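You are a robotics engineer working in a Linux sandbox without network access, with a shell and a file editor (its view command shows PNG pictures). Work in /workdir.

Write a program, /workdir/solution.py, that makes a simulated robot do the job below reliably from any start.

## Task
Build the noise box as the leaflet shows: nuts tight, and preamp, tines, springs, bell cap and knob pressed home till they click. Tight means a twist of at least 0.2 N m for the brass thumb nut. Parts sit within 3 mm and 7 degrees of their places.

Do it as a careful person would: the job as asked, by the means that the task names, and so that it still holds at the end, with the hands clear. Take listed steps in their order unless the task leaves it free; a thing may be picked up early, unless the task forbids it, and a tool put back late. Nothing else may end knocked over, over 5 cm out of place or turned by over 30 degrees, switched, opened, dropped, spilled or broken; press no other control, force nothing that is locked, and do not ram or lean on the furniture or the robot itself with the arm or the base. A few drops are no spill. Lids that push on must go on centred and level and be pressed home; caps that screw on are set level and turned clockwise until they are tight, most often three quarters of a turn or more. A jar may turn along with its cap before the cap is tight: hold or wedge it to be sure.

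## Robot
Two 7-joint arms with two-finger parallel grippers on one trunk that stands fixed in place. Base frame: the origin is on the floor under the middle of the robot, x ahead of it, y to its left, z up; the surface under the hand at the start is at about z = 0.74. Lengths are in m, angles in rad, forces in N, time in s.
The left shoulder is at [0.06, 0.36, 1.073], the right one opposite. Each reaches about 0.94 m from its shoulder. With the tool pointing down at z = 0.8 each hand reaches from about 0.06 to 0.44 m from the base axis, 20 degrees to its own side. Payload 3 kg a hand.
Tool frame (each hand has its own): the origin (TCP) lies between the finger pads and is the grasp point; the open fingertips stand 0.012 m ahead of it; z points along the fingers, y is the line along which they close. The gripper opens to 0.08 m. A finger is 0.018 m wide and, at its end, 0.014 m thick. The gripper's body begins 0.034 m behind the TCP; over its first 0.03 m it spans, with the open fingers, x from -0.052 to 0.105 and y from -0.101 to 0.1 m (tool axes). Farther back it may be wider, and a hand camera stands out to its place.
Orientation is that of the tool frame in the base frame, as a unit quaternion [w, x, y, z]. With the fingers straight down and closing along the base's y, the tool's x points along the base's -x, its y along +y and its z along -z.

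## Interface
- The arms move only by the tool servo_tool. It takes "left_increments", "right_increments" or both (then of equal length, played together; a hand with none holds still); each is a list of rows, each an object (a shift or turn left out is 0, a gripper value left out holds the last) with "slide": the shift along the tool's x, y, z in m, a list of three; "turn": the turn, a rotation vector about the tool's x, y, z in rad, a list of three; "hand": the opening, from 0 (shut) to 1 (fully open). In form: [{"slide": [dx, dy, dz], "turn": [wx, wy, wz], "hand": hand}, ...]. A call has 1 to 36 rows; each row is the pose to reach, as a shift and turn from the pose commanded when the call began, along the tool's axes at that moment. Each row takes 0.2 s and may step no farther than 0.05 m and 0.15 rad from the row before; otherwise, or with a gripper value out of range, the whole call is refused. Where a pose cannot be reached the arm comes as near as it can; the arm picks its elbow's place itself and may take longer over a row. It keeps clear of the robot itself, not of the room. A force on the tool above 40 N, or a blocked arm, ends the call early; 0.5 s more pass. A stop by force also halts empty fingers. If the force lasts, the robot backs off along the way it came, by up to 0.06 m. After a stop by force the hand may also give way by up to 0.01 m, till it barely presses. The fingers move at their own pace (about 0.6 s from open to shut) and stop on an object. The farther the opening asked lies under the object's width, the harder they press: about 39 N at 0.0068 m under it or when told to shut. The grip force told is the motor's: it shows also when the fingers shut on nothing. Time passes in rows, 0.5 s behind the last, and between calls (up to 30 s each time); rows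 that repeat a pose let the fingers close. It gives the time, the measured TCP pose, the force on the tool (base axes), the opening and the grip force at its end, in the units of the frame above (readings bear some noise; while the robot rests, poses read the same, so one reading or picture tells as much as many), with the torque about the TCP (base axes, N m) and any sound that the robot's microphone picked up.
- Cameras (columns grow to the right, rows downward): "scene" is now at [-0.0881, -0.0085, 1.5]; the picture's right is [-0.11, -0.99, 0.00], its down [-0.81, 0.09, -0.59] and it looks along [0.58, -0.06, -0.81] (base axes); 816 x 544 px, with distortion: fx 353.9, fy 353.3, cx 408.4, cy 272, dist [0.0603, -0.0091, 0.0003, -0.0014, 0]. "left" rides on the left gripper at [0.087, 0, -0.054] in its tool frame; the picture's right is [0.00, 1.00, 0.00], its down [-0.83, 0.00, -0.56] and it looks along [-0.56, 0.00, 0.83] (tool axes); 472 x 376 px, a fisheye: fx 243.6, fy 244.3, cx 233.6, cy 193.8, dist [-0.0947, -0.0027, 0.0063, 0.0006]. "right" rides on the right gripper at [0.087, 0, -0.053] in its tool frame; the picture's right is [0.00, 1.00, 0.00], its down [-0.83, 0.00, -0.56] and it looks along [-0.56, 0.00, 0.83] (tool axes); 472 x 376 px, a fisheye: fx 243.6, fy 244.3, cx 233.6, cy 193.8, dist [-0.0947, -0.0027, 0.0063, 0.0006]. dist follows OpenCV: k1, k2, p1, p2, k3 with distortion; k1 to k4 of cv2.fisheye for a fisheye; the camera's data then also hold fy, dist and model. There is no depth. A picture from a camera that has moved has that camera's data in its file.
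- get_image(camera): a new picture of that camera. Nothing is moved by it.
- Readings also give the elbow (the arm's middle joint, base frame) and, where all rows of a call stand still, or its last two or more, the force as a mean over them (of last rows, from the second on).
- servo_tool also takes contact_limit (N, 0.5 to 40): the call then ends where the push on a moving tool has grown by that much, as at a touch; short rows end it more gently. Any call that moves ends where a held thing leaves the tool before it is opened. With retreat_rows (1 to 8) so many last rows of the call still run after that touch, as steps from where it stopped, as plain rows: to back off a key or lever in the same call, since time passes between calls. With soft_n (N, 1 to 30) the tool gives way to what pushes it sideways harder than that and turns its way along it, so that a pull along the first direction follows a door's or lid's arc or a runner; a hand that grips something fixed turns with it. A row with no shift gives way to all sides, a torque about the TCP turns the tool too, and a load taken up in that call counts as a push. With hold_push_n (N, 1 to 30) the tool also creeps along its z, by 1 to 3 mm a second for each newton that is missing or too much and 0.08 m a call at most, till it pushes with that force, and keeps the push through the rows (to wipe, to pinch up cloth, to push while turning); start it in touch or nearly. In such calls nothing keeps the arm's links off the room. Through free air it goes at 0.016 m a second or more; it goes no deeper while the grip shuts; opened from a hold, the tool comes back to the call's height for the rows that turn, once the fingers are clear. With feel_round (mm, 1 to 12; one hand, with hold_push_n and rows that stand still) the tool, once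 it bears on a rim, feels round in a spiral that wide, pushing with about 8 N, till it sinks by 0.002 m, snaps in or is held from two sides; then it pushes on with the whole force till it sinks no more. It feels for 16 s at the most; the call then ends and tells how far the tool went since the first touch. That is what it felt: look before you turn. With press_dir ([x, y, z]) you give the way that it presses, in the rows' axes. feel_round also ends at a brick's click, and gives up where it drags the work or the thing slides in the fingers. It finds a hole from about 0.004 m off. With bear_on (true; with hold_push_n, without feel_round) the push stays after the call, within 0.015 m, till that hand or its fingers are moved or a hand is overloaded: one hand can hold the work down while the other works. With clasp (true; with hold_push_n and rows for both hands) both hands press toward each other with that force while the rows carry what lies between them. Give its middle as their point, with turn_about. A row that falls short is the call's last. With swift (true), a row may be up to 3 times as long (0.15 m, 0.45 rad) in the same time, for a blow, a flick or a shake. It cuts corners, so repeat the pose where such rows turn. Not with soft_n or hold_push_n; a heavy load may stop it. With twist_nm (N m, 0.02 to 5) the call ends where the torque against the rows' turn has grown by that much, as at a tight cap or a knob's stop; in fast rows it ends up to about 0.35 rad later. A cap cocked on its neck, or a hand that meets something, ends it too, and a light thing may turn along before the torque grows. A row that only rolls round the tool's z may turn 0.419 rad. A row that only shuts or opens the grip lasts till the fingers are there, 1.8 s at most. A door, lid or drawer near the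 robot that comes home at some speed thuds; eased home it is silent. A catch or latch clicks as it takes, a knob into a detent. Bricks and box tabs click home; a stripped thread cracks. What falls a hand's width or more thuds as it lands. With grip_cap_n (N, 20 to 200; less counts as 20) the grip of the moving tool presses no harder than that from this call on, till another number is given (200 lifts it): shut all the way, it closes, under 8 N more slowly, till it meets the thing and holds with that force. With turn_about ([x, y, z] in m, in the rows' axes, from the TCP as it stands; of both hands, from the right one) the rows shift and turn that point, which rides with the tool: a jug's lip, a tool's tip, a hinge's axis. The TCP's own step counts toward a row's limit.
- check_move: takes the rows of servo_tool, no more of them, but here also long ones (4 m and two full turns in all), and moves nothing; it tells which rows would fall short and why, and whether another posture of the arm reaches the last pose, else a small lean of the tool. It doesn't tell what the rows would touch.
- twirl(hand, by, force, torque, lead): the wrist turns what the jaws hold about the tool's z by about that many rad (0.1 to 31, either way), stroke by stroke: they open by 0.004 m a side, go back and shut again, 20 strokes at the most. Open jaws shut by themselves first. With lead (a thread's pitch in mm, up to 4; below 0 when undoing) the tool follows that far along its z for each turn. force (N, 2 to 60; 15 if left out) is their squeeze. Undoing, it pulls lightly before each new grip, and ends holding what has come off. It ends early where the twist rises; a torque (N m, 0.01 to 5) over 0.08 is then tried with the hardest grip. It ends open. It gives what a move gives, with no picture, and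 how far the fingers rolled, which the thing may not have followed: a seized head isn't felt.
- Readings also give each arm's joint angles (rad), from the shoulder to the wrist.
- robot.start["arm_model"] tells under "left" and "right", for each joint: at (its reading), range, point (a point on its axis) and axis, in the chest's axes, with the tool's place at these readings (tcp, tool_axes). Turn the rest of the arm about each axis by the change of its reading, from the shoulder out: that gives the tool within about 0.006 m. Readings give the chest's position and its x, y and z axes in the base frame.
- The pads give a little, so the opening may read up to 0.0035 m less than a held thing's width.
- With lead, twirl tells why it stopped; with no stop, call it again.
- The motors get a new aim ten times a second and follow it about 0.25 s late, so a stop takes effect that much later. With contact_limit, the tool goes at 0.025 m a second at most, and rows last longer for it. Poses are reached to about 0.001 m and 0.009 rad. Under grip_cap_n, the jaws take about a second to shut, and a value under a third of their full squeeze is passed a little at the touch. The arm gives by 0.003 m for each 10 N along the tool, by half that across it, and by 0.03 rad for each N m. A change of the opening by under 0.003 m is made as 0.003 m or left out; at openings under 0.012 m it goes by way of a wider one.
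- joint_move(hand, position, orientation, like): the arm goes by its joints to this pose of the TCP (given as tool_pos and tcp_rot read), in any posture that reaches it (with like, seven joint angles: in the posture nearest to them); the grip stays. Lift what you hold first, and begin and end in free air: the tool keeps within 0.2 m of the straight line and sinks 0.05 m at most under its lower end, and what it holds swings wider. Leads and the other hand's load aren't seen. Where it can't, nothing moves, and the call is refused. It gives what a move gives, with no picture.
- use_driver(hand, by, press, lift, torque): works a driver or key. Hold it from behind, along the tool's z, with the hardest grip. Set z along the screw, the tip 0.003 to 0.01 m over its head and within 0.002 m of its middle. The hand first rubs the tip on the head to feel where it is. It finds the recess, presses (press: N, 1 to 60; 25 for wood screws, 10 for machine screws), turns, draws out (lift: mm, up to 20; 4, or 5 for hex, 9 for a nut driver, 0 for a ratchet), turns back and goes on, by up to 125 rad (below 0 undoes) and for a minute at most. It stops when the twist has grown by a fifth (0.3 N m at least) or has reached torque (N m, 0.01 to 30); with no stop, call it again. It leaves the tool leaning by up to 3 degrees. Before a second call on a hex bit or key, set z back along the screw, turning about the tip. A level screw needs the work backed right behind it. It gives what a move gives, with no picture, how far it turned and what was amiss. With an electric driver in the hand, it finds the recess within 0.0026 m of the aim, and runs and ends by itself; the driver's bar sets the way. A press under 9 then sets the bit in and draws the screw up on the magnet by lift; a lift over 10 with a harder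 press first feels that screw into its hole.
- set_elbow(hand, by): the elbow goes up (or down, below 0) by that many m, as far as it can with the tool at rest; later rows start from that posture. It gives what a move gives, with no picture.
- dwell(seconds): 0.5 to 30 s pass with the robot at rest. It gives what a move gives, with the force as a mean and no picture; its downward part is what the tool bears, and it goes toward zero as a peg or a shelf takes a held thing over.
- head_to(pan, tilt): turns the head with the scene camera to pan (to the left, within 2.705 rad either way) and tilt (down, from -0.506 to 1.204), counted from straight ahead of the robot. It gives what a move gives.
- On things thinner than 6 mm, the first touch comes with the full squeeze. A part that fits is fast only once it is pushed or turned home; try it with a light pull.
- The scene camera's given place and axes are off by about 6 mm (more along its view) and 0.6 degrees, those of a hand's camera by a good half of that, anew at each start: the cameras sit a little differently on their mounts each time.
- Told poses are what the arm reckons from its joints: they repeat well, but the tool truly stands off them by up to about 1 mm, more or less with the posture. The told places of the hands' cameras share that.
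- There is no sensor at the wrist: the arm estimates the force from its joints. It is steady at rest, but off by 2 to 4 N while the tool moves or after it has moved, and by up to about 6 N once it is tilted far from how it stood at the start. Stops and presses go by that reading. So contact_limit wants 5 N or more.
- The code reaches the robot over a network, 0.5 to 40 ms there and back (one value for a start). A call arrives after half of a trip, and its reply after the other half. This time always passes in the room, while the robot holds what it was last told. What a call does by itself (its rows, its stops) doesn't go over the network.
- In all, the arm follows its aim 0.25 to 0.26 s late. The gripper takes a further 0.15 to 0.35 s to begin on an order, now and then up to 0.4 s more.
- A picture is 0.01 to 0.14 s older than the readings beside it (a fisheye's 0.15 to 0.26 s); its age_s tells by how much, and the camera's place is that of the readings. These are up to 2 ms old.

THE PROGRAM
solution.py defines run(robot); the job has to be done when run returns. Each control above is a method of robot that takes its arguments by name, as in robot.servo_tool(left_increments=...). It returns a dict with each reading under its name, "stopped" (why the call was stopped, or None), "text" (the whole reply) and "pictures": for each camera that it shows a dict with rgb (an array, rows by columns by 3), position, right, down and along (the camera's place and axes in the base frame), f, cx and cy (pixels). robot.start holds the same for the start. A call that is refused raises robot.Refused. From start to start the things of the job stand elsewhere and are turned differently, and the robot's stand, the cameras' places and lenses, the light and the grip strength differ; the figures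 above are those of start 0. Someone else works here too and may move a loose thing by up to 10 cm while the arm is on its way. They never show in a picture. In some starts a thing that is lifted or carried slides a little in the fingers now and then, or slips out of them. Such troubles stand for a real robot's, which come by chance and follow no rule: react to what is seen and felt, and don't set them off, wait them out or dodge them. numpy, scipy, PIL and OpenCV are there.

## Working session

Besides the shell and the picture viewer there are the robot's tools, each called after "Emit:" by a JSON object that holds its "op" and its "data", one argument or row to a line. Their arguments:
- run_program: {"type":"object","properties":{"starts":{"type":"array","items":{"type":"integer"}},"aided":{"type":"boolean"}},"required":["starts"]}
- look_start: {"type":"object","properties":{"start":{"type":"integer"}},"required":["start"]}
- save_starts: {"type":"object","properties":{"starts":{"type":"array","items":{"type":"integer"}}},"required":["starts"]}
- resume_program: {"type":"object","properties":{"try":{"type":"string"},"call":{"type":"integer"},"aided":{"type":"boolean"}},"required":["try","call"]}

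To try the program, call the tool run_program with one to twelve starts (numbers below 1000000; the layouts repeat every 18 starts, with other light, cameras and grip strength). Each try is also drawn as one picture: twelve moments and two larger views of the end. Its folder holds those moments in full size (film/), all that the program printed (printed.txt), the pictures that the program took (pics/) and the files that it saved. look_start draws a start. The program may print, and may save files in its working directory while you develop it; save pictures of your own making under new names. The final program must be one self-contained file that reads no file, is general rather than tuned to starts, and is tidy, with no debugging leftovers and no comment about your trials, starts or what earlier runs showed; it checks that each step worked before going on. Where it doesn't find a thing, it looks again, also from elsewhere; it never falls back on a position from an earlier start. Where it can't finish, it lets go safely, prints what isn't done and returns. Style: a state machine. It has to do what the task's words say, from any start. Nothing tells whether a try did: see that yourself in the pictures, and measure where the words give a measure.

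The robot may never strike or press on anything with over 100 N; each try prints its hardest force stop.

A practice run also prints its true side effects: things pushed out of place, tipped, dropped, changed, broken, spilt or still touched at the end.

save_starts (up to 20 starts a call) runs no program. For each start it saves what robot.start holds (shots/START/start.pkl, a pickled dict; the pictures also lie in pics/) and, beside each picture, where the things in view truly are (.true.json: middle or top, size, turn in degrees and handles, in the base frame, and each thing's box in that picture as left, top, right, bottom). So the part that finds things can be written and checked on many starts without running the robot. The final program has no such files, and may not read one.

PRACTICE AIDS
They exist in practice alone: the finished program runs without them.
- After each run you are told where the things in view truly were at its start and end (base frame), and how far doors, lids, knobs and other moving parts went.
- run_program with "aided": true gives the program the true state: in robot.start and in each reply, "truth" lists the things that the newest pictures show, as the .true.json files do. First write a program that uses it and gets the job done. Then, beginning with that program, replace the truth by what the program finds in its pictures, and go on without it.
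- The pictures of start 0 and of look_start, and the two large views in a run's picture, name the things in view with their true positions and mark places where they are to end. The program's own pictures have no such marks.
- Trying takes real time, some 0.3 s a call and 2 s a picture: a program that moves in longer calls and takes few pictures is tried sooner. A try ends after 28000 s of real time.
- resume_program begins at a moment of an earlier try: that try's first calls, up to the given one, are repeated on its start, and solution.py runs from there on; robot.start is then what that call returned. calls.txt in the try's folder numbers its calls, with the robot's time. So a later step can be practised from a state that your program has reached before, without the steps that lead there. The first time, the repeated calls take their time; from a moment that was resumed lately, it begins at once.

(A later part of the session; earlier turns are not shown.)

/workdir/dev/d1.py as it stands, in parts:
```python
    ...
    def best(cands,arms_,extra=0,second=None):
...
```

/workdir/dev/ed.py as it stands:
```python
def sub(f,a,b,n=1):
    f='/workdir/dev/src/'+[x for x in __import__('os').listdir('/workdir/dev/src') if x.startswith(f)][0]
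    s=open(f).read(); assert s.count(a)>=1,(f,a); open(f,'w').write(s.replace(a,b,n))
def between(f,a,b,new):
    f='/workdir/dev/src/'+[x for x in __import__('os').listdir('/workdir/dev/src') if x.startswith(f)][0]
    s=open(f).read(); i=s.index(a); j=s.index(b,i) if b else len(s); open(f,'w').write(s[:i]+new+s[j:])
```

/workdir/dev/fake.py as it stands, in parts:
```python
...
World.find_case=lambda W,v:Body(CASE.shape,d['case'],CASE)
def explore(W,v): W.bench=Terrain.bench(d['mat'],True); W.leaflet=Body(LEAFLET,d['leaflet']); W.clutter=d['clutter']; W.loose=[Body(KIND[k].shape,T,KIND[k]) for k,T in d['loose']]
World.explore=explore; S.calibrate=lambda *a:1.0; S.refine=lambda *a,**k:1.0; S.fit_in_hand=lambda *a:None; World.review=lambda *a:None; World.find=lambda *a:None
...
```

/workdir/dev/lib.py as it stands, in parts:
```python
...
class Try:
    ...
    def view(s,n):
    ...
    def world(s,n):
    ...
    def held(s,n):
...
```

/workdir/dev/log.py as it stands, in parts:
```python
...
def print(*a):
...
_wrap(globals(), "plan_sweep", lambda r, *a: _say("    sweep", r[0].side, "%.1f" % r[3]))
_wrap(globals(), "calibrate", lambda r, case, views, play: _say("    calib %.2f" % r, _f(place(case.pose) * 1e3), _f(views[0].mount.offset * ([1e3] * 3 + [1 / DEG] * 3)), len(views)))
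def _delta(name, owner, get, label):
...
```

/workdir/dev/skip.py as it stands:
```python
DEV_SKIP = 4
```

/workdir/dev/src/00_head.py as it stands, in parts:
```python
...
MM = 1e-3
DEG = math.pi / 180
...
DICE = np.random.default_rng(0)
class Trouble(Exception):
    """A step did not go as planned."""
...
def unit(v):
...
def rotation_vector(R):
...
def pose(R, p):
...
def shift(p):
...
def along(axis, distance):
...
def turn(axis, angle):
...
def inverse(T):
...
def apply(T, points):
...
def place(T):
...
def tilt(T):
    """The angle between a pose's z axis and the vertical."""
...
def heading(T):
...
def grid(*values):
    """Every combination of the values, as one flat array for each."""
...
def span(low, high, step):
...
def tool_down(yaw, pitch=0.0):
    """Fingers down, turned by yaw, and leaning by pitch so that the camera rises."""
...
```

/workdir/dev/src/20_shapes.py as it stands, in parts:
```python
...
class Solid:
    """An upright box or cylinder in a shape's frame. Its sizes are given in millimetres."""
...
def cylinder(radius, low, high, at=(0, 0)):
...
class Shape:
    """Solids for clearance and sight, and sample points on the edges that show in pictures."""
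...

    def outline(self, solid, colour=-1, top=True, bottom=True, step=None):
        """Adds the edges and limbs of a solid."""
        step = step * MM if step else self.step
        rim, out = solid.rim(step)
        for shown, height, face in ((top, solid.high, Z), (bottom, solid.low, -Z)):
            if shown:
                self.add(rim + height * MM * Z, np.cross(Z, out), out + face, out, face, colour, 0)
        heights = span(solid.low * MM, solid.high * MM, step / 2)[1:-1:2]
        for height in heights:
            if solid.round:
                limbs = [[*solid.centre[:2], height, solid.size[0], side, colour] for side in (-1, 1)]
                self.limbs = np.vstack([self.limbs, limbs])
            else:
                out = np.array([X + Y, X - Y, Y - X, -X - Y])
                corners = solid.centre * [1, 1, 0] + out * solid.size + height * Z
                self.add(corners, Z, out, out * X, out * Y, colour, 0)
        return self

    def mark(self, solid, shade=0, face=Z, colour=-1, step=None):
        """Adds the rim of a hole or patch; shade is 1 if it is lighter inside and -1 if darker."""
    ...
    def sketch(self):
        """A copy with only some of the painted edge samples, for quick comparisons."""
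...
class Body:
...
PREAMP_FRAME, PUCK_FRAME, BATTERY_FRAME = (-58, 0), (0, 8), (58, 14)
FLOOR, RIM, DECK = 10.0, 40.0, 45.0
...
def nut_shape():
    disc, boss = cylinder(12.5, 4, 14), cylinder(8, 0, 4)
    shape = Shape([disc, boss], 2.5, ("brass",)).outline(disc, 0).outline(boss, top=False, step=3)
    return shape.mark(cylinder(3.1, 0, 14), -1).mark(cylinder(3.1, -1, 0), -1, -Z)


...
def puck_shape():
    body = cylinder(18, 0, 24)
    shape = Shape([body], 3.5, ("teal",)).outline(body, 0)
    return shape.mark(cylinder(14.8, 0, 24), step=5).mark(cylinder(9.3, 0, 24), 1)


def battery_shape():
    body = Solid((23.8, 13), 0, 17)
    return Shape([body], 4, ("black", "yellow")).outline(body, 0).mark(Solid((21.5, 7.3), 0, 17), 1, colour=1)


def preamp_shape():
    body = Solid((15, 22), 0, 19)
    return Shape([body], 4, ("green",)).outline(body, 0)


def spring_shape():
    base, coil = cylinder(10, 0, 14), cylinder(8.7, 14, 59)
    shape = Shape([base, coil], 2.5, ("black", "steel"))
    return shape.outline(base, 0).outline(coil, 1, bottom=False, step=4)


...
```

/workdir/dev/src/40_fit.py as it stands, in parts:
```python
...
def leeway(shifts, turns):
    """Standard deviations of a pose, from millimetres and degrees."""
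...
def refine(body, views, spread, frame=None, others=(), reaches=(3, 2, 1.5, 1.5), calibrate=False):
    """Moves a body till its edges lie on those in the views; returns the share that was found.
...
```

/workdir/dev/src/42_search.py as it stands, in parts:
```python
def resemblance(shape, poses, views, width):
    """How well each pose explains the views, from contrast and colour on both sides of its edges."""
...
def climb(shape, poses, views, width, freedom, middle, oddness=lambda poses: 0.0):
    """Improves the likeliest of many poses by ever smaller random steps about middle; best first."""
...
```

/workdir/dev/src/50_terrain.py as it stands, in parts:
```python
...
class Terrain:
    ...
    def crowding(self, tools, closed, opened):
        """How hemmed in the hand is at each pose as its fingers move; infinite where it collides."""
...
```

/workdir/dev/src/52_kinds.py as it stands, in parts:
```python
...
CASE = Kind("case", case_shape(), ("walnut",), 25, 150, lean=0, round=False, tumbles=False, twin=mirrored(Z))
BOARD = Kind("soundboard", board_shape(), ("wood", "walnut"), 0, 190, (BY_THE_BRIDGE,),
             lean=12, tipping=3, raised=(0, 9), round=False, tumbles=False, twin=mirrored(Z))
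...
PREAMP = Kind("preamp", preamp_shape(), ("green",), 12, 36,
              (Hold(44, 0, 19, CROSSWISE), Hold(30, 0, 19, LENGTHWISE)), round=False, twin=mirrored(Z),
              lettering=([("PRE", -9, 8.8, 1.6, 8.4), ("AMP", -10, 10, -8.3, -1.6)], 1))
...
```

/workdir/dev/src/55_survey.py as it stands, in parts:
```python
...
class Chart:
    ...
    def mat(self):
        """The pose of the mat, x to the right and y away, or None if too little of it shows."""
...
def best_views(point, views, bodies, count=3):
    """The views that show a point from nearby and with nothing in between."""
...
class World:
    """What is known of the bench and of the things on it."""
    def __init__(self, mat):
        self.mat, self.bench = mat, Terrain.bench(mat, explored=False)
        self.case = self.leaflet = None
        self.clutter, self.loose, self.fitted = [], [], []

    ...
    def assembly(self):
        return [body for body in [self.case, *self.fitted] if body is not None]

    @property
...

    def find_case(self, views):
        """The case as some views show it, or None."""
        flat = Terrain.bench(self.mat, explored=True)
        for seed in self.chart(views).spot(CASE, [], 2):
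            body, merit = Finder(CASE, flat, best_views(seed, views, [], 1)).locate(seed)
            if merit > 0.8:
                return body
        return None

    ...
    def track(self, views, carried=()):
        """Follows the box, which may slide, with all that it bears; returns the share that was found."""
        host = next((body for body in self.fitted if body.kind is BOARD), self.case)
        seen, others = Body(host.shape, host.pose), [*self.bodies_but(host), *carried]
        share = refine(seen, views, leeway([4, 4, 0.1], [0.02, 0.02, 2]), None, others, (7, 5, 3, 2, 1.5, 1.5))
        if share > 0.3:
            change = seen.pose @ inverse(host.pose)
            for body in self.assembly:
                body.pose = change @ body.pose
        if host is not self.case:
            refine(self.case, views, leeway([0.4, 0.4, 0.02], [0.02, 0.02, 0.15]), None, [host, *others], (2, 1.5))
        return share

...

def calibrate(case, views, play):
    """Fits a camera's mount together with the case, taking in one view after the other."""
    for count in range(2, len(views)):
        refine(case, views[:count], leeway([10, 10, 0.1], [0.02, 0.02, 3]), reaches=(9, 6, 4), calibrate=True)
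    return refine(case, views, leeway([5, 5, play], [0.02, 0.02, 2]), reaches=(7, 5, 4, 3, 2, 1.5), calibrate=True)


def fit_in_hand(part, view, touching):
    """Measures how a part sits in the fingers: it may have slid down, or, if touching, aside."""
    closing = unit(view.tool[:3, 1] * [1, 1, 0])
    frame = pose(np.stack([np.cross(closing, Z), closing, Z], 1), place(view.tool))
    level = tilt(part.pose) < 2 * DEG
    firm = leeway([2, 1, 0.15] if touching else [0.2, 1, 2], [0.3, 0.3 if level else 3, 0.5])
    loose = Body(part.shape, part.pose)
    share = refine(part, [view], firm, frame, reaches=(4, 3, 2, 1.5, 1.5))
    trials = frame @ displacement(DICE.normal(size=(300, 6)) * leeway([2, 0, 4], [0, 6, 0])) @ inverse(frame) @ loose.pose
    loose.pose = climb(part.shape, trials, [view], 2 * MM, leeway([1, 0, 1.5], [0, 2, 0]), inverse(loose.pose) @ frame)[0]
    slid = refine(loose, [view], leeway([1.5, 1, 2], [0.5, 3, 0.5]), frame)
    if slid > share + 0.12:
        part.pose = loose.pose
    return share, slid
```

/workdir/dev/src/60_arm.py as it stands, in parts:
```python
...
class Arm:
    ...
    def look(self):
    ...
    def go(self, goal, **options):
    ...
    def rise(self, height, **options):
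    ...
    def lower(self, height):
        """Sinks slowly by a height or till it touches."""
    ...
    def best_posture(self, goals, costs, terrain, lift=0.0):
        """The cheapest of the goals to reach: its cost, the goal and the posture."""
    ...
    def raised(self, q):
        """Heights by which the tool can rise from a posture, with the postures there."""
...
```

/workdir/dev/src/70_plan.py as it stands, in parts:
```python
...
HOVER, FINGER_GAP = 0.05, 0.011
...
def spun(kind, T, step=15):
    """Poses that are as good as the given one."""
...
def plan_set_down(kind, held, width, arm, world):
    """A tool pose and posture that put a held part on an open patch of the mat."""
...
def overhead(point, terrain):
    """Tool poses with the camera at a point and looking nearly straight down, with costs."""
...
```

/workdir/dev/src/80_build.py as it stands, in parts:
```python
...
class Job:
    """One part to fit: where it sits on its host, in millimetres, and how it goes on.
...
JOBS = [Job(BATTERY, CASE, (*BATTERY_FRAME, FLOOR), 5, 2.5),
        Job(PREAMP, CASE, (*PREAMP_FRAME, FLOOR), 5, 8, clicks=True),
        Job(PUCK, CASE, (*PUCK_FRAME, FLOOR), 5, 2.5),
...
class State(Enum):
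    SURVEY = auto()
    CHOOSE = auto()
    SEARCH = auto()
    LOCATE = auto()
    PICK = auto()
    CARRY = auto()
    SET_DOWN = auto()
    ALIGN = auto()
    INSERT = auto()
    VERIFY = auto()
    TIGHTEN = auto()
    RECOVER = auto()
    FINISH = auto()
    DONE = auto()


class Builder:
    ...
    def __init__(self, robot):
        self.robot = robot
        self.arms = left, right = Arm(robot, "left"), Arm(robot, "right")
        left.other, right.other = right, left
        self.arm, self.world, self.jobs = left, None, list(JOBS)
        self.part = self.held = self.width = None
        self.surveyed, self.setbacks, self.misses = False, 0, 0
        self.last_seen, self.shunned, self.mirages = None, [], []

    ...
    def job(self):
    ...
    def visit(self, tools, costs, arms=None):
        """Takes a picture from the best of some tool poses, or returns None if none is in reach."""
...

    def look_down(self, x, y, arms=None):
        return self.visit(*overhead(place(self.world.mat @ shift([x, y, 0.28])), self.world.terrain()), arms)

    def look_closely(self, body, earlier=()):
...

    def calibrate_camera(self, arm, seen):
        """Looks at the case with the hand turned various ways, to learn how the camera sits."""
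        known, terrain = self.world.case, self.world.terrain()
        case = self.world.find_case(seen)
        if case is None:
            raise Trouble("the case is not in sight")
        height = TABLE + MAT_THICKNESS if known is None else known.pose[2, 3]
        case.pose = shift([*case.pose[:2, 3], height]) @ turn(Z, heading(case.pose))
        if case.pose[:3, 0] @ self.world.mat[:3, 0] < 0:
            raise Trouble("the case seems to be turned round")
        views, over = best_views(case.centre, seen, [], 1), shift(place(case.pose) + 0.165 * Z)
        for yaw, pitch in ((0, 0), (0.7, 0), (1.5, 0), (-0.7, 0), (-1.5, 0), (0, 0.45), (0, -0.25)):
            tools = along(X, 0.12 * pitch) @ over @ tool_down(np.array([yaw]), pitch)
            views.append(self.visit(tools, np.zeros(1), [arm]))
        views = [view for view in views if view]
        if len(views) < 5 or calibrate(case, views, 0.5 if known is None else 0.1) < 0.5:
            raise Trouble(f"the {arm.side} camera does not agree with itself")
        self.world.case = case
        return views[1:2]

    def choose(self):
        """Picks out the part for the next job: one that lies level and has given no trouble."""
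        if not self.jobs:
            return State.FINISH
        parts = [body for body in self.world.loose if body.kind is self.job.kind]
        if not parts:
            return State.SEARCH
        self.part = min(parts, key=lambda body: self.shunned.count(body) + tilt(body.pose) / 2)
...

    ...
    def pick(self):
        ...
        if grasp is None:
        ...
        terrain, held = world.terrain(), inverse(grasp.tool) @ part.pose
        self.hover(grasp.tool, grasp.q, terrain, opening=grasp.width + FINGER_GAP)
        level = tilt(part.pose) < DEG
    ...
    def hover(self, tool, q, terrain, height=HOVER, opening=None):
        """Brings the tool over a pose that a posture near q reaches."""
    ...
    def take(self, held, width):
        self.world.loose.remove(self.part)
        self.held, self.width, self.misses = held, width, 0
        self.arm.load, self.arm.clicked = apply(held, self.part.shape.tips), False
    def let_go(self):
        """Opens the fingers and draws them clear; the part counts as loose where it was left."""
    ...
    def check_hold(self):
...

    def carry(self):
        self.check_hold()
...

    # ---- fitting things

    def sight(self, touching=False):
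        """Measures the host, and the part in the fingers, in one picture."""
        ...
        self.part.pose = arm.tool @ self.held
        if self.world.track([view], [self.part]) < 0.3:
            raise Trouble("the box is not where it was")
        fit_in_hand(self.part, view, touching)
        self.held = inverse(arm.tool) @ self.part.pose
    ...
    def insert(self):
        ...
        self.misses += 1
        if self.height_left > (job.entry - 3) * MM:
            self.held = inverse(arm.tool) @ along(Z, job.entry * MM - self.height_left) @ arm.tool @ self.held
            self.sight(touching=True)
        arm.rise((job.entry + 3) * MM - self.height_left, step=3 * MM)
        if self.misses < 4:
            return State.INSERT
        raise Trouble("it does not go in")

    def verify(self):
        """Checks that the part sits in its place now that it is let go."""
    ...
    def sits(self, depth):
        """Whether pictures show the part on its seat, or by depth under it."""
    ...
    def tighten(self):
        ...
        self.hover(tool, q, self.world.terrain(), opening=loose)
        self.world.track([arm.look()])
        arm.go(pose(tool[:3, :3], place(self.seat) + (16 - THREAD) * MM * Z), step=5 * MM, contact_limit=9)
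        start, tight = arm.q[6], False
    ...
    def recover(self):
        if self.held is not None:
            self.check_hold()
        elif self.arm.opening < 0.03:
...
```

```bash
cd /workdir/dev; export OMP_NUM_THREADS=1 OPENBLAS_NUM_THREADS=1; python3 - <<'E'
from ed import *
sub('20','''    def outline(self, solid, colour=-1, top=True, bottom=True, step=None):
        """Adds the edges and limbs of a solid."""''','''    def outline(self, solid, colour=-1, top=True, bottom=True, step=None, chamfer=0.0):
        """Adds the edges and limbs of a solid, which may have a chamfer round its foot."""''')
sub('20','(bottom, solid.low, -Z)','(bottom, solid.low + chamfer, -Z)')
sub('20','disc, boss = cylinder(12.5, 4, 14)','disc, boss = cylinder(12.3, 4, 14)')
sub('20','("brass",)).outline(disc, 0)','("brass",)).outline(disc, 0, chamfer=0.6)')
sub('20','body = cylinder(18, 0, 24)','body = cylinder(17.7, 0, 24)')
sub('20','("teal",)).outline(body, 0)','("teal",)).outline(body, 0, chamfer=1.0)')
sub('20','''    return Shape([body], 4, ("black", "yellow")).outline(body, 0).mark(Solid((21.5, 7.3), 0, 17), 1, colour=1)''',
'''    shape = Shape([body], 4, ("black", "yellow")).outline(body, 0, chamfer=0.9)
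    return shape.mark(Solid((21.3, 7.3), 0, 17, (-0.7, 0)), 1, colour=1)''')
sub('20','("green",)).outline(body, 0)','("green",)).outline(body, 0, chamfer=1.1)')
sub('20','cylinder(10, 0, 14), cylinder(8.7, 14, 59)','cylinder(9.85, 0, 13.5), cylinder(8.4, 13.5, 58.7)')
between('55','    def find_case','    def explore','''    def find_box(self, views, count=2500):
        """Finds the box anew, wherever it stands on the mat."""
        host = self.host
        spots = apply(self.mat, DICE.uniform([-0.25, -0.12, 0], [0.25, 0.12, 0], (count, 3)))
        spots[:, 2] = host.pose[2, 3]
        poses = shift(spots) @ turn(Z, heading(host.pose) + DICE.uniform(-30, 30, count) * DEG)
        for width in (12, 4):
            freedom = leeway([width, width, 2], [0, 0, width / 3])
            poses = climb(host.shape, poses, views, width * MM, freedom, np.eye(4))
        self.move_box(shift([*poses[0, :2, 3], host.pose[2, 3]]) @ turn(Z, heading(poses[0])))

    def move_box(self, host_pose):
        change = host_pose @ inverse(self.host.pose)
        for body in self.assembly:
            body.pose = change @ body.pose

''')
sub('55','''        host = next((body for body in self.fitted if body.kind is BOARD), self.case)
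        seen''','''        host = self.host
        seen''')
sub('55','''            change = seen.pose @ inverse(host.pose)
            for body in self.assembly:
                body.pose = change @ body.pose
        if host''','''            self.move_box(seen.pose)
        if host''')
sub('55','''        self.case = self.leaflet = None
''','''        self.case, self.leaflet = Body(CASE.shape, mat, CASE), None
''')
sub('55','''        return [body for body in [self.case, *self.fitted] if body is not None]
''','''        return [self.case, *self.fitted]

    @property
    def host(self):
        """The part of the box that shows best."""
        return next((body for body in self.fitted if body.kind is BOARD), self.case)
''')
between('55','def fit_in_hand',None,'''def fit_in_hand(part, view, touching):
    """Measures how a part sits in the fingers: it may have swung, and slid down or, if touching, aside."""
    closing = unit(view.tool[:3, 1] * [1, 1, 0])
    frame = pose(np.stack([np.cross(closing, Z), closing, Z], 1), place(view.tool @ along(Z, 5 * MM)))
    slide, swing = grid(span(-12, 12, 1.5) * MM, span(-16, 16, 2) * DEG)
    poses = frame @ along(X if touching else Z, slide) @ turn(Y, swing) @ inverse(frame) @ part.pose
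    moved = Body(part.shape, poses[resemblance(part.shape.sketch(), poses, [view], 1.5 * MM).argmax()])
    shifts, sway = [2, 1, 0.15] if touching else [0.2, 1, 2], 0.3 if tilt(part.pose) < 2 * DEG else 2
    firm = refine(part, [view], leeway(shifts, [0.3, sway, 0.5]), frame, reaches=(4, 3, 2, 1.5, 1.5))
    slipped = refine(moved, [view], leeway(shifts, [0.3, 2, 0.5]), frame, reaches=(4, 3, 2, 1.5, 1.5))
    if slipped > firm + 0.1:
        part.pose = moved.pose
    return firm, slipped
''')
between('80','    def calibrate_camera','    def choose','''    def calibrate_camera(self, arm, seen):
        """Looks at the case with the hand turned various ways, to learn how the camera sits."""
        case = self.world.case
        self.world.find_box(best_views(place(self.world.mat), seen, [], 2))
        views, over = best_views(case.centre, seen, [], 1), shift(place(case.pose) + 0.165 * Z)
        for yaw, pitch in ((0, 0), (0.7, 0), (1.5, 0), (-0.7, 0), (-1.5, 0), (0, 0.45), (0, -0.25)):
            tools = along(X, 0.12 * pitch) @ over @ tool_down(np.array([yaw]), pitch)
            views.append(self.visit(tools, np.zeros(1), [arm]))
        views = [view for view in views if view]
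        for guess in (case.pose, case.pose @ CASE.twin):
            case.pose, arm.mount.offset = guess, np.zeros(6)
            if len(views) > 4 and calibrate(case, views) > 0.55:
                return views[1:2]
        raise Trouble(f"the {arm.side} camera does not agree with itself")

    def find_box(self):
        """Looks for the box from above after it has been lost from sight."""
        arms = self.arms if self.held is None else [self.arm]
        views = [view for view in (self.look_down(x, 0.0, arms, 0.36) for x in (-0.1, 0.1)) if view]
        if views:
            self.world.find_box(views)
            self.box_lost = self.world.track(views) < 0.3
        if self.box_lost:
            raise Trouble("the box is not in sight")
        return State.RECOVER

''')
sub('55','def calibrate(case, views, play)','def calibrate(case, views)')
sub('55','leeway([5, 5, play]','leeway([5, 5, 0.3]')
sub('80','''    def look_down(self, x, y, arms=None):
        return self.visit(*overhead(place(self.world.mat @ shift([x, y, 0.28])), self.world.terrain()), arms)
''','''    def look_down(self, x, y, arms=None, height=0.28):
        return self.visit(*overhead(place(self.world.mat @ shift([x, y, height])), self.world.terrain()), arms)

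    def track(self, view, carried=()):
        self.box_lost = self.world.track([view], carried) < 0.3
        if self.box_lost:
            raise Trouble("the box is not where it was")
''')
sub('80','    SURVEY = auto()\n','    SURVEY = auto()\n    FIND_BOX = auto()\n')
sub('80','self.surveyed, self.setbacks, self.misses = False, 0, 0','self.surveyed, self.box_lost, self.setbacks, self.misses = False, False, 0, 0')
sub('80','self.part = self.held = self.width = None','self.part = self.origin = self.held = self.width = None')
sub('80','''        self.hover(grasp.tool, grasp.q, terrain, opening''','''        if part.kind is BOARD and self.hover_over_seat(held, grasp.width):  # the board will hide the case
            self.track(arm.look())
        self.hover(grasp.tool, grasp.q, terrain, opening''')
sub('80','self.held, self.width, self.misses = held, width, 0','self.origin, self.held, self.width, self.misses = self.part.pose, held, width, 0')
between('80','    def carry','    # ---- fitting','''    def hover_over_seat(self, held, width):
        """Brings the hand to where a part so held would hang over its seat; tells if it can get there."""
        terrain, tools = self.world.terrain(), spun(self.job.kind, self.seat, 10) @ inverse(held)
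        costs = terrain.crowding(tools, width, width + FINGER_GAP - 2 * MM)
        cost, tool, q = self.arm.best_posture(tools, costs, terrain, HOVER)
        if cost < np.inf:
            self.hover(tool, q, terrain, (self.job.entry + 12) * MM)
        return cost < np.inf

    def carry(self):
        self.check_hold()
        return State.ALIGN if self.hover_over_seat(self.held, self.width) else State.SET_DOWN

    def set_down(self):
        """Puts the part on an open patch, or back on its battens or into its rack."""
        self.check_hold()
        kind, terrain = self.job.kind, self.world.terrain()
        if kind.raised[1]:
            tools = self.origin[None] @ inverse(self.held)
            cost, tool, q = self.arm.best_posture(tools, np.zeros(1), terrain, HOVER)
        else:
            cost, tool, q = plan_set_down(kind, self.held, self.width, self.arm, self.world)
        if cost == np.inf:
            raise Trouble("no place to set it down")
        self.hover(tool, q, terrain, 0.025)
        self.check_hold()
        self.arm.lower(0.027)
        self.let_go()
        return State.LOCATE

''')
sub('80','''        if self.world.track([view], [self.part]) < 0.3:
            raise Trouble("the box is not where it was")
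''','''        if self.job.kind is not BOARD:
            self.track(view, [self.part])
''')
sub('80','''        self.world.track([arm.look()])
        arm.go(pose''','''        self.track(arm.look())
        arm.go(pose''')
sub('80','''        if self.held is not None:
            return State.SET_DOWN if''','''        if self.box_lost:
            return State.FIND_BOX
        if self.held is not None:
            return State.SET_DOWN if''')
sub('80','Job(PREAMP, CASE, (*PREAMP_FRAME, FLOOR), 5, 8,','Job(PREAMP, CASE, (*PREAMP_FRAME, FLOOR), 5, 4,')
sub('80','''        arm.rise((job.entry + 3) * MM - self.height_left, step=3 * MM)
        if self.misses < 4:
            return State.INSERT
''','''        arm.rise((job.entry + 3) * MM - self.height_left, step=3 * MM)
        if self.misses < 4:
            if not touching:
                self.sight()
            return State.INSERT
''')
sub('80','''        if self.height_left > (job.entry - 3) * MM:
''','''        touching = self.height_left > job.inside * MM
        if touching:
''')
E
sed -i 's/lambda r, case, views, play:/lambda r, case, views:/' log.py; sed -i "s/^World.find_case=.*/World.find_box=lambda W,v:W.move_box(d['case'])/" fake.py
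python3 - <<'E'
from lib import *
import time
for r in ('181','189','193','194'):
    t=Try(r); N=[n for n in t.snaps if t.snaps[n]['state']=='SURVEY']; true=t.world(list(t.snaps)[-1]).case.pose
    for side in ('left','right'):
        t.M[side].offset=np.zeros(6); V=[t.view(n) for n in [n for n in N if t.snaps[n]['side']==side][:5]]; out=[]; t0=time.time()
        for k in range(3):
            W=World(t.snaps[N[0]]['world']['mat']); W.find_box(best_views(place(W.mat),V,[],2)); d=inverse(true)@W.case.pose; out.append('%s %.1f'%((place(d)*1e3).round(0)[:2],heading(d)/DEG))
        print(r,side,out,'%.1fs'%((time.time()-t0)/3))
    for n,x in t.snaps.items():
        if x['state']=='ALIGN' and t.snaps[list(t.snaps)[list(t.snaps).index(n)-1]]['state']=='PICK':
            t.M[x['side']].offset=x['world']['mounts'][x['side']]; b=t.held(n); c=b.pose; f=fit_in_hand(b,t.view(n),False); d=x['tool'][:3,:3].T@(place(b.pose)-place(c))
            print('   ',n,b.kind.name,np.round(f,2),(d*1e3).round(1),(x['tool'][:3,:3].T@rotation_vector(b.pose[:3,:3]@c[:3,:3].T)/DEG).round(1))
E
```

```text
181 left ['[3. 0.] 0.3', '[3. 0.] 0.4', '[3. 0.] 0.3'] 1.0s
181 right ['[0. 3.] -0.2', '[0. 3.] -0.2', '[0. 3.] -0.1'] 0.9s
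    274 battery [0.83 0.81] [-0.1 -0.1  0.6] [ 0.  -0.1  0.1]
    308 preamp [0.83 0.8 ] [-0.   0.4 -0.4] [-0.  -0.1  0. ]
    370 preamp [0.6  0.63] [-0.  -0.2 -0.7] [-0.1 -0.2  0.1]
    398 microphone puck [0.39 0.42] [ 0.1  0.4 -0.8] [0.  0.2 0. ]
    425 soundboard [0.68 0.68] [-0.2  0.2  1. ] [ 0.2  0.1 -0.1]
189 left ['[ 1. -4.] 0.7', '[ 2. -4.] 0.9', '[ 2. -3.] 1.2'] 1.1s
189 right ['[-3.  3.] 0.1', '[-3.  3.] 0.1', '[-3.  3.] 0.1'] 0.9s
    146 battery [0.36 0.22] [-0.   0.2  1.9] [ 0.2 -0.  -0.4]
    176 preamp [0.54 0.55] [-0.  -0.1 -1.4] [ 0.   0.1 -0.1]
    203 microphone puck [0.49 0.51] [0.1 0.7 0. ] [0.  0.3 0. ]
    228 soundboard [0.58 0.59] [ 1.   1.  -0.4] [-0.4  0.2  0. ]
193 left ['[ 3. -1.] 0.1', '[ 3. -1.] -0.0', '[ 3. -1.] 0.1'] 1.1s
193 right ['[ 1. -4.] 0.1', '[ 1. -4.] 0.2', '[ 1. -4.] -0.1'] 1.1s
    94 battery [0.65 0.64] [-0.1  0.  -0.8] [ 0.   0.1 -0.2]
    125 preamp [0.73 0.73] [-0.1 -0.  -0.4] [ 0.  -0.1 -0. ]
    152 microphone puck [0.59 0.59] [ 0.1  0.6 -1.1] [0.  0.3 0. ]
    179 soundboard [0.66 0.65] [-0.7  0.2 -0.7] [ 0.1 -0.3  0.1]
194 left ['[ 1. -2.] -0.1', '[ 2. -2.] -0.1', '[ 1. -1.] 0.1'] 1.1s
194 right ['[ 0. -2.] -0.1', '[ 0. -2.] -0.1', '[ 0. -2.] -0.2'] 1.1s
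    104 battery [0.27 0.3 ] [0.  0.5 1.4] [-0. -0.  0.]
    142 preamp [0.65 0.83] [-0.4 -0.2  0.1] [-0.1 -1.4 -0. ]
    168 microphone puck [0.49 0.51] [ 0.1  0.5 -1.5] [ 0.   0.2 -0. ]
    195 soundboard [0.61 0.62] [-0.2  0.   0.4] [ 0.  -0.2 -0.1]
```

```bash
cd /workdir; ls; ls dev dev/src; wc -l dev/src/*.py
```

```text
dev
pics
runs
shots
solution.py
start0
tmp
dev:
base.py
build.sh
d1.py
ed.py
fake.py
kin.py
lib.py
log.py
meas.py
mv.py
show.py
skip.py
src
start0.py
t_cal.py
t_cal2.py
t_chart.py
t_col.py
t_dbg.py
t_face.py
t_leaf.py
t_look.py
t_map.py
t_mos.py
t_p2.py
t_p3.py
t_p4.py
t_plan.py
t_res.py
t_show.py
t_surv.py
t_text.py
t_wb.py
t_zoom.py
tools.py
x1.py
x2.py
x3.py
x4.py
x5.py
x6.py
x7.py
x8.py
x9.py

dev/src:
00_head.py
10_kin.py
20_shapes.py
30_view.py
40_fit.py
42_search.py
50_terrain.py
52_kinds.py
55_survey.py
60_arm.py
70_plan.py
80_build.py
  115 dev/src/00_head.py
   95 dev/src/10_kin.py
  256 dev/src/20_shapes.py
  130 dev/src/30_view.py
   88 dev/src/40_fit.py
   50 dev/src/42_search.py
   89 dev/src/50_terrain.py
   69 dev/src/52_kinds.py
  303 dev/src/55_survey.py
  157 dev/src/60_arm.py
  187 dev/src/70_plan.py
  444 dev/src/80_build.py
 1983 total
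```

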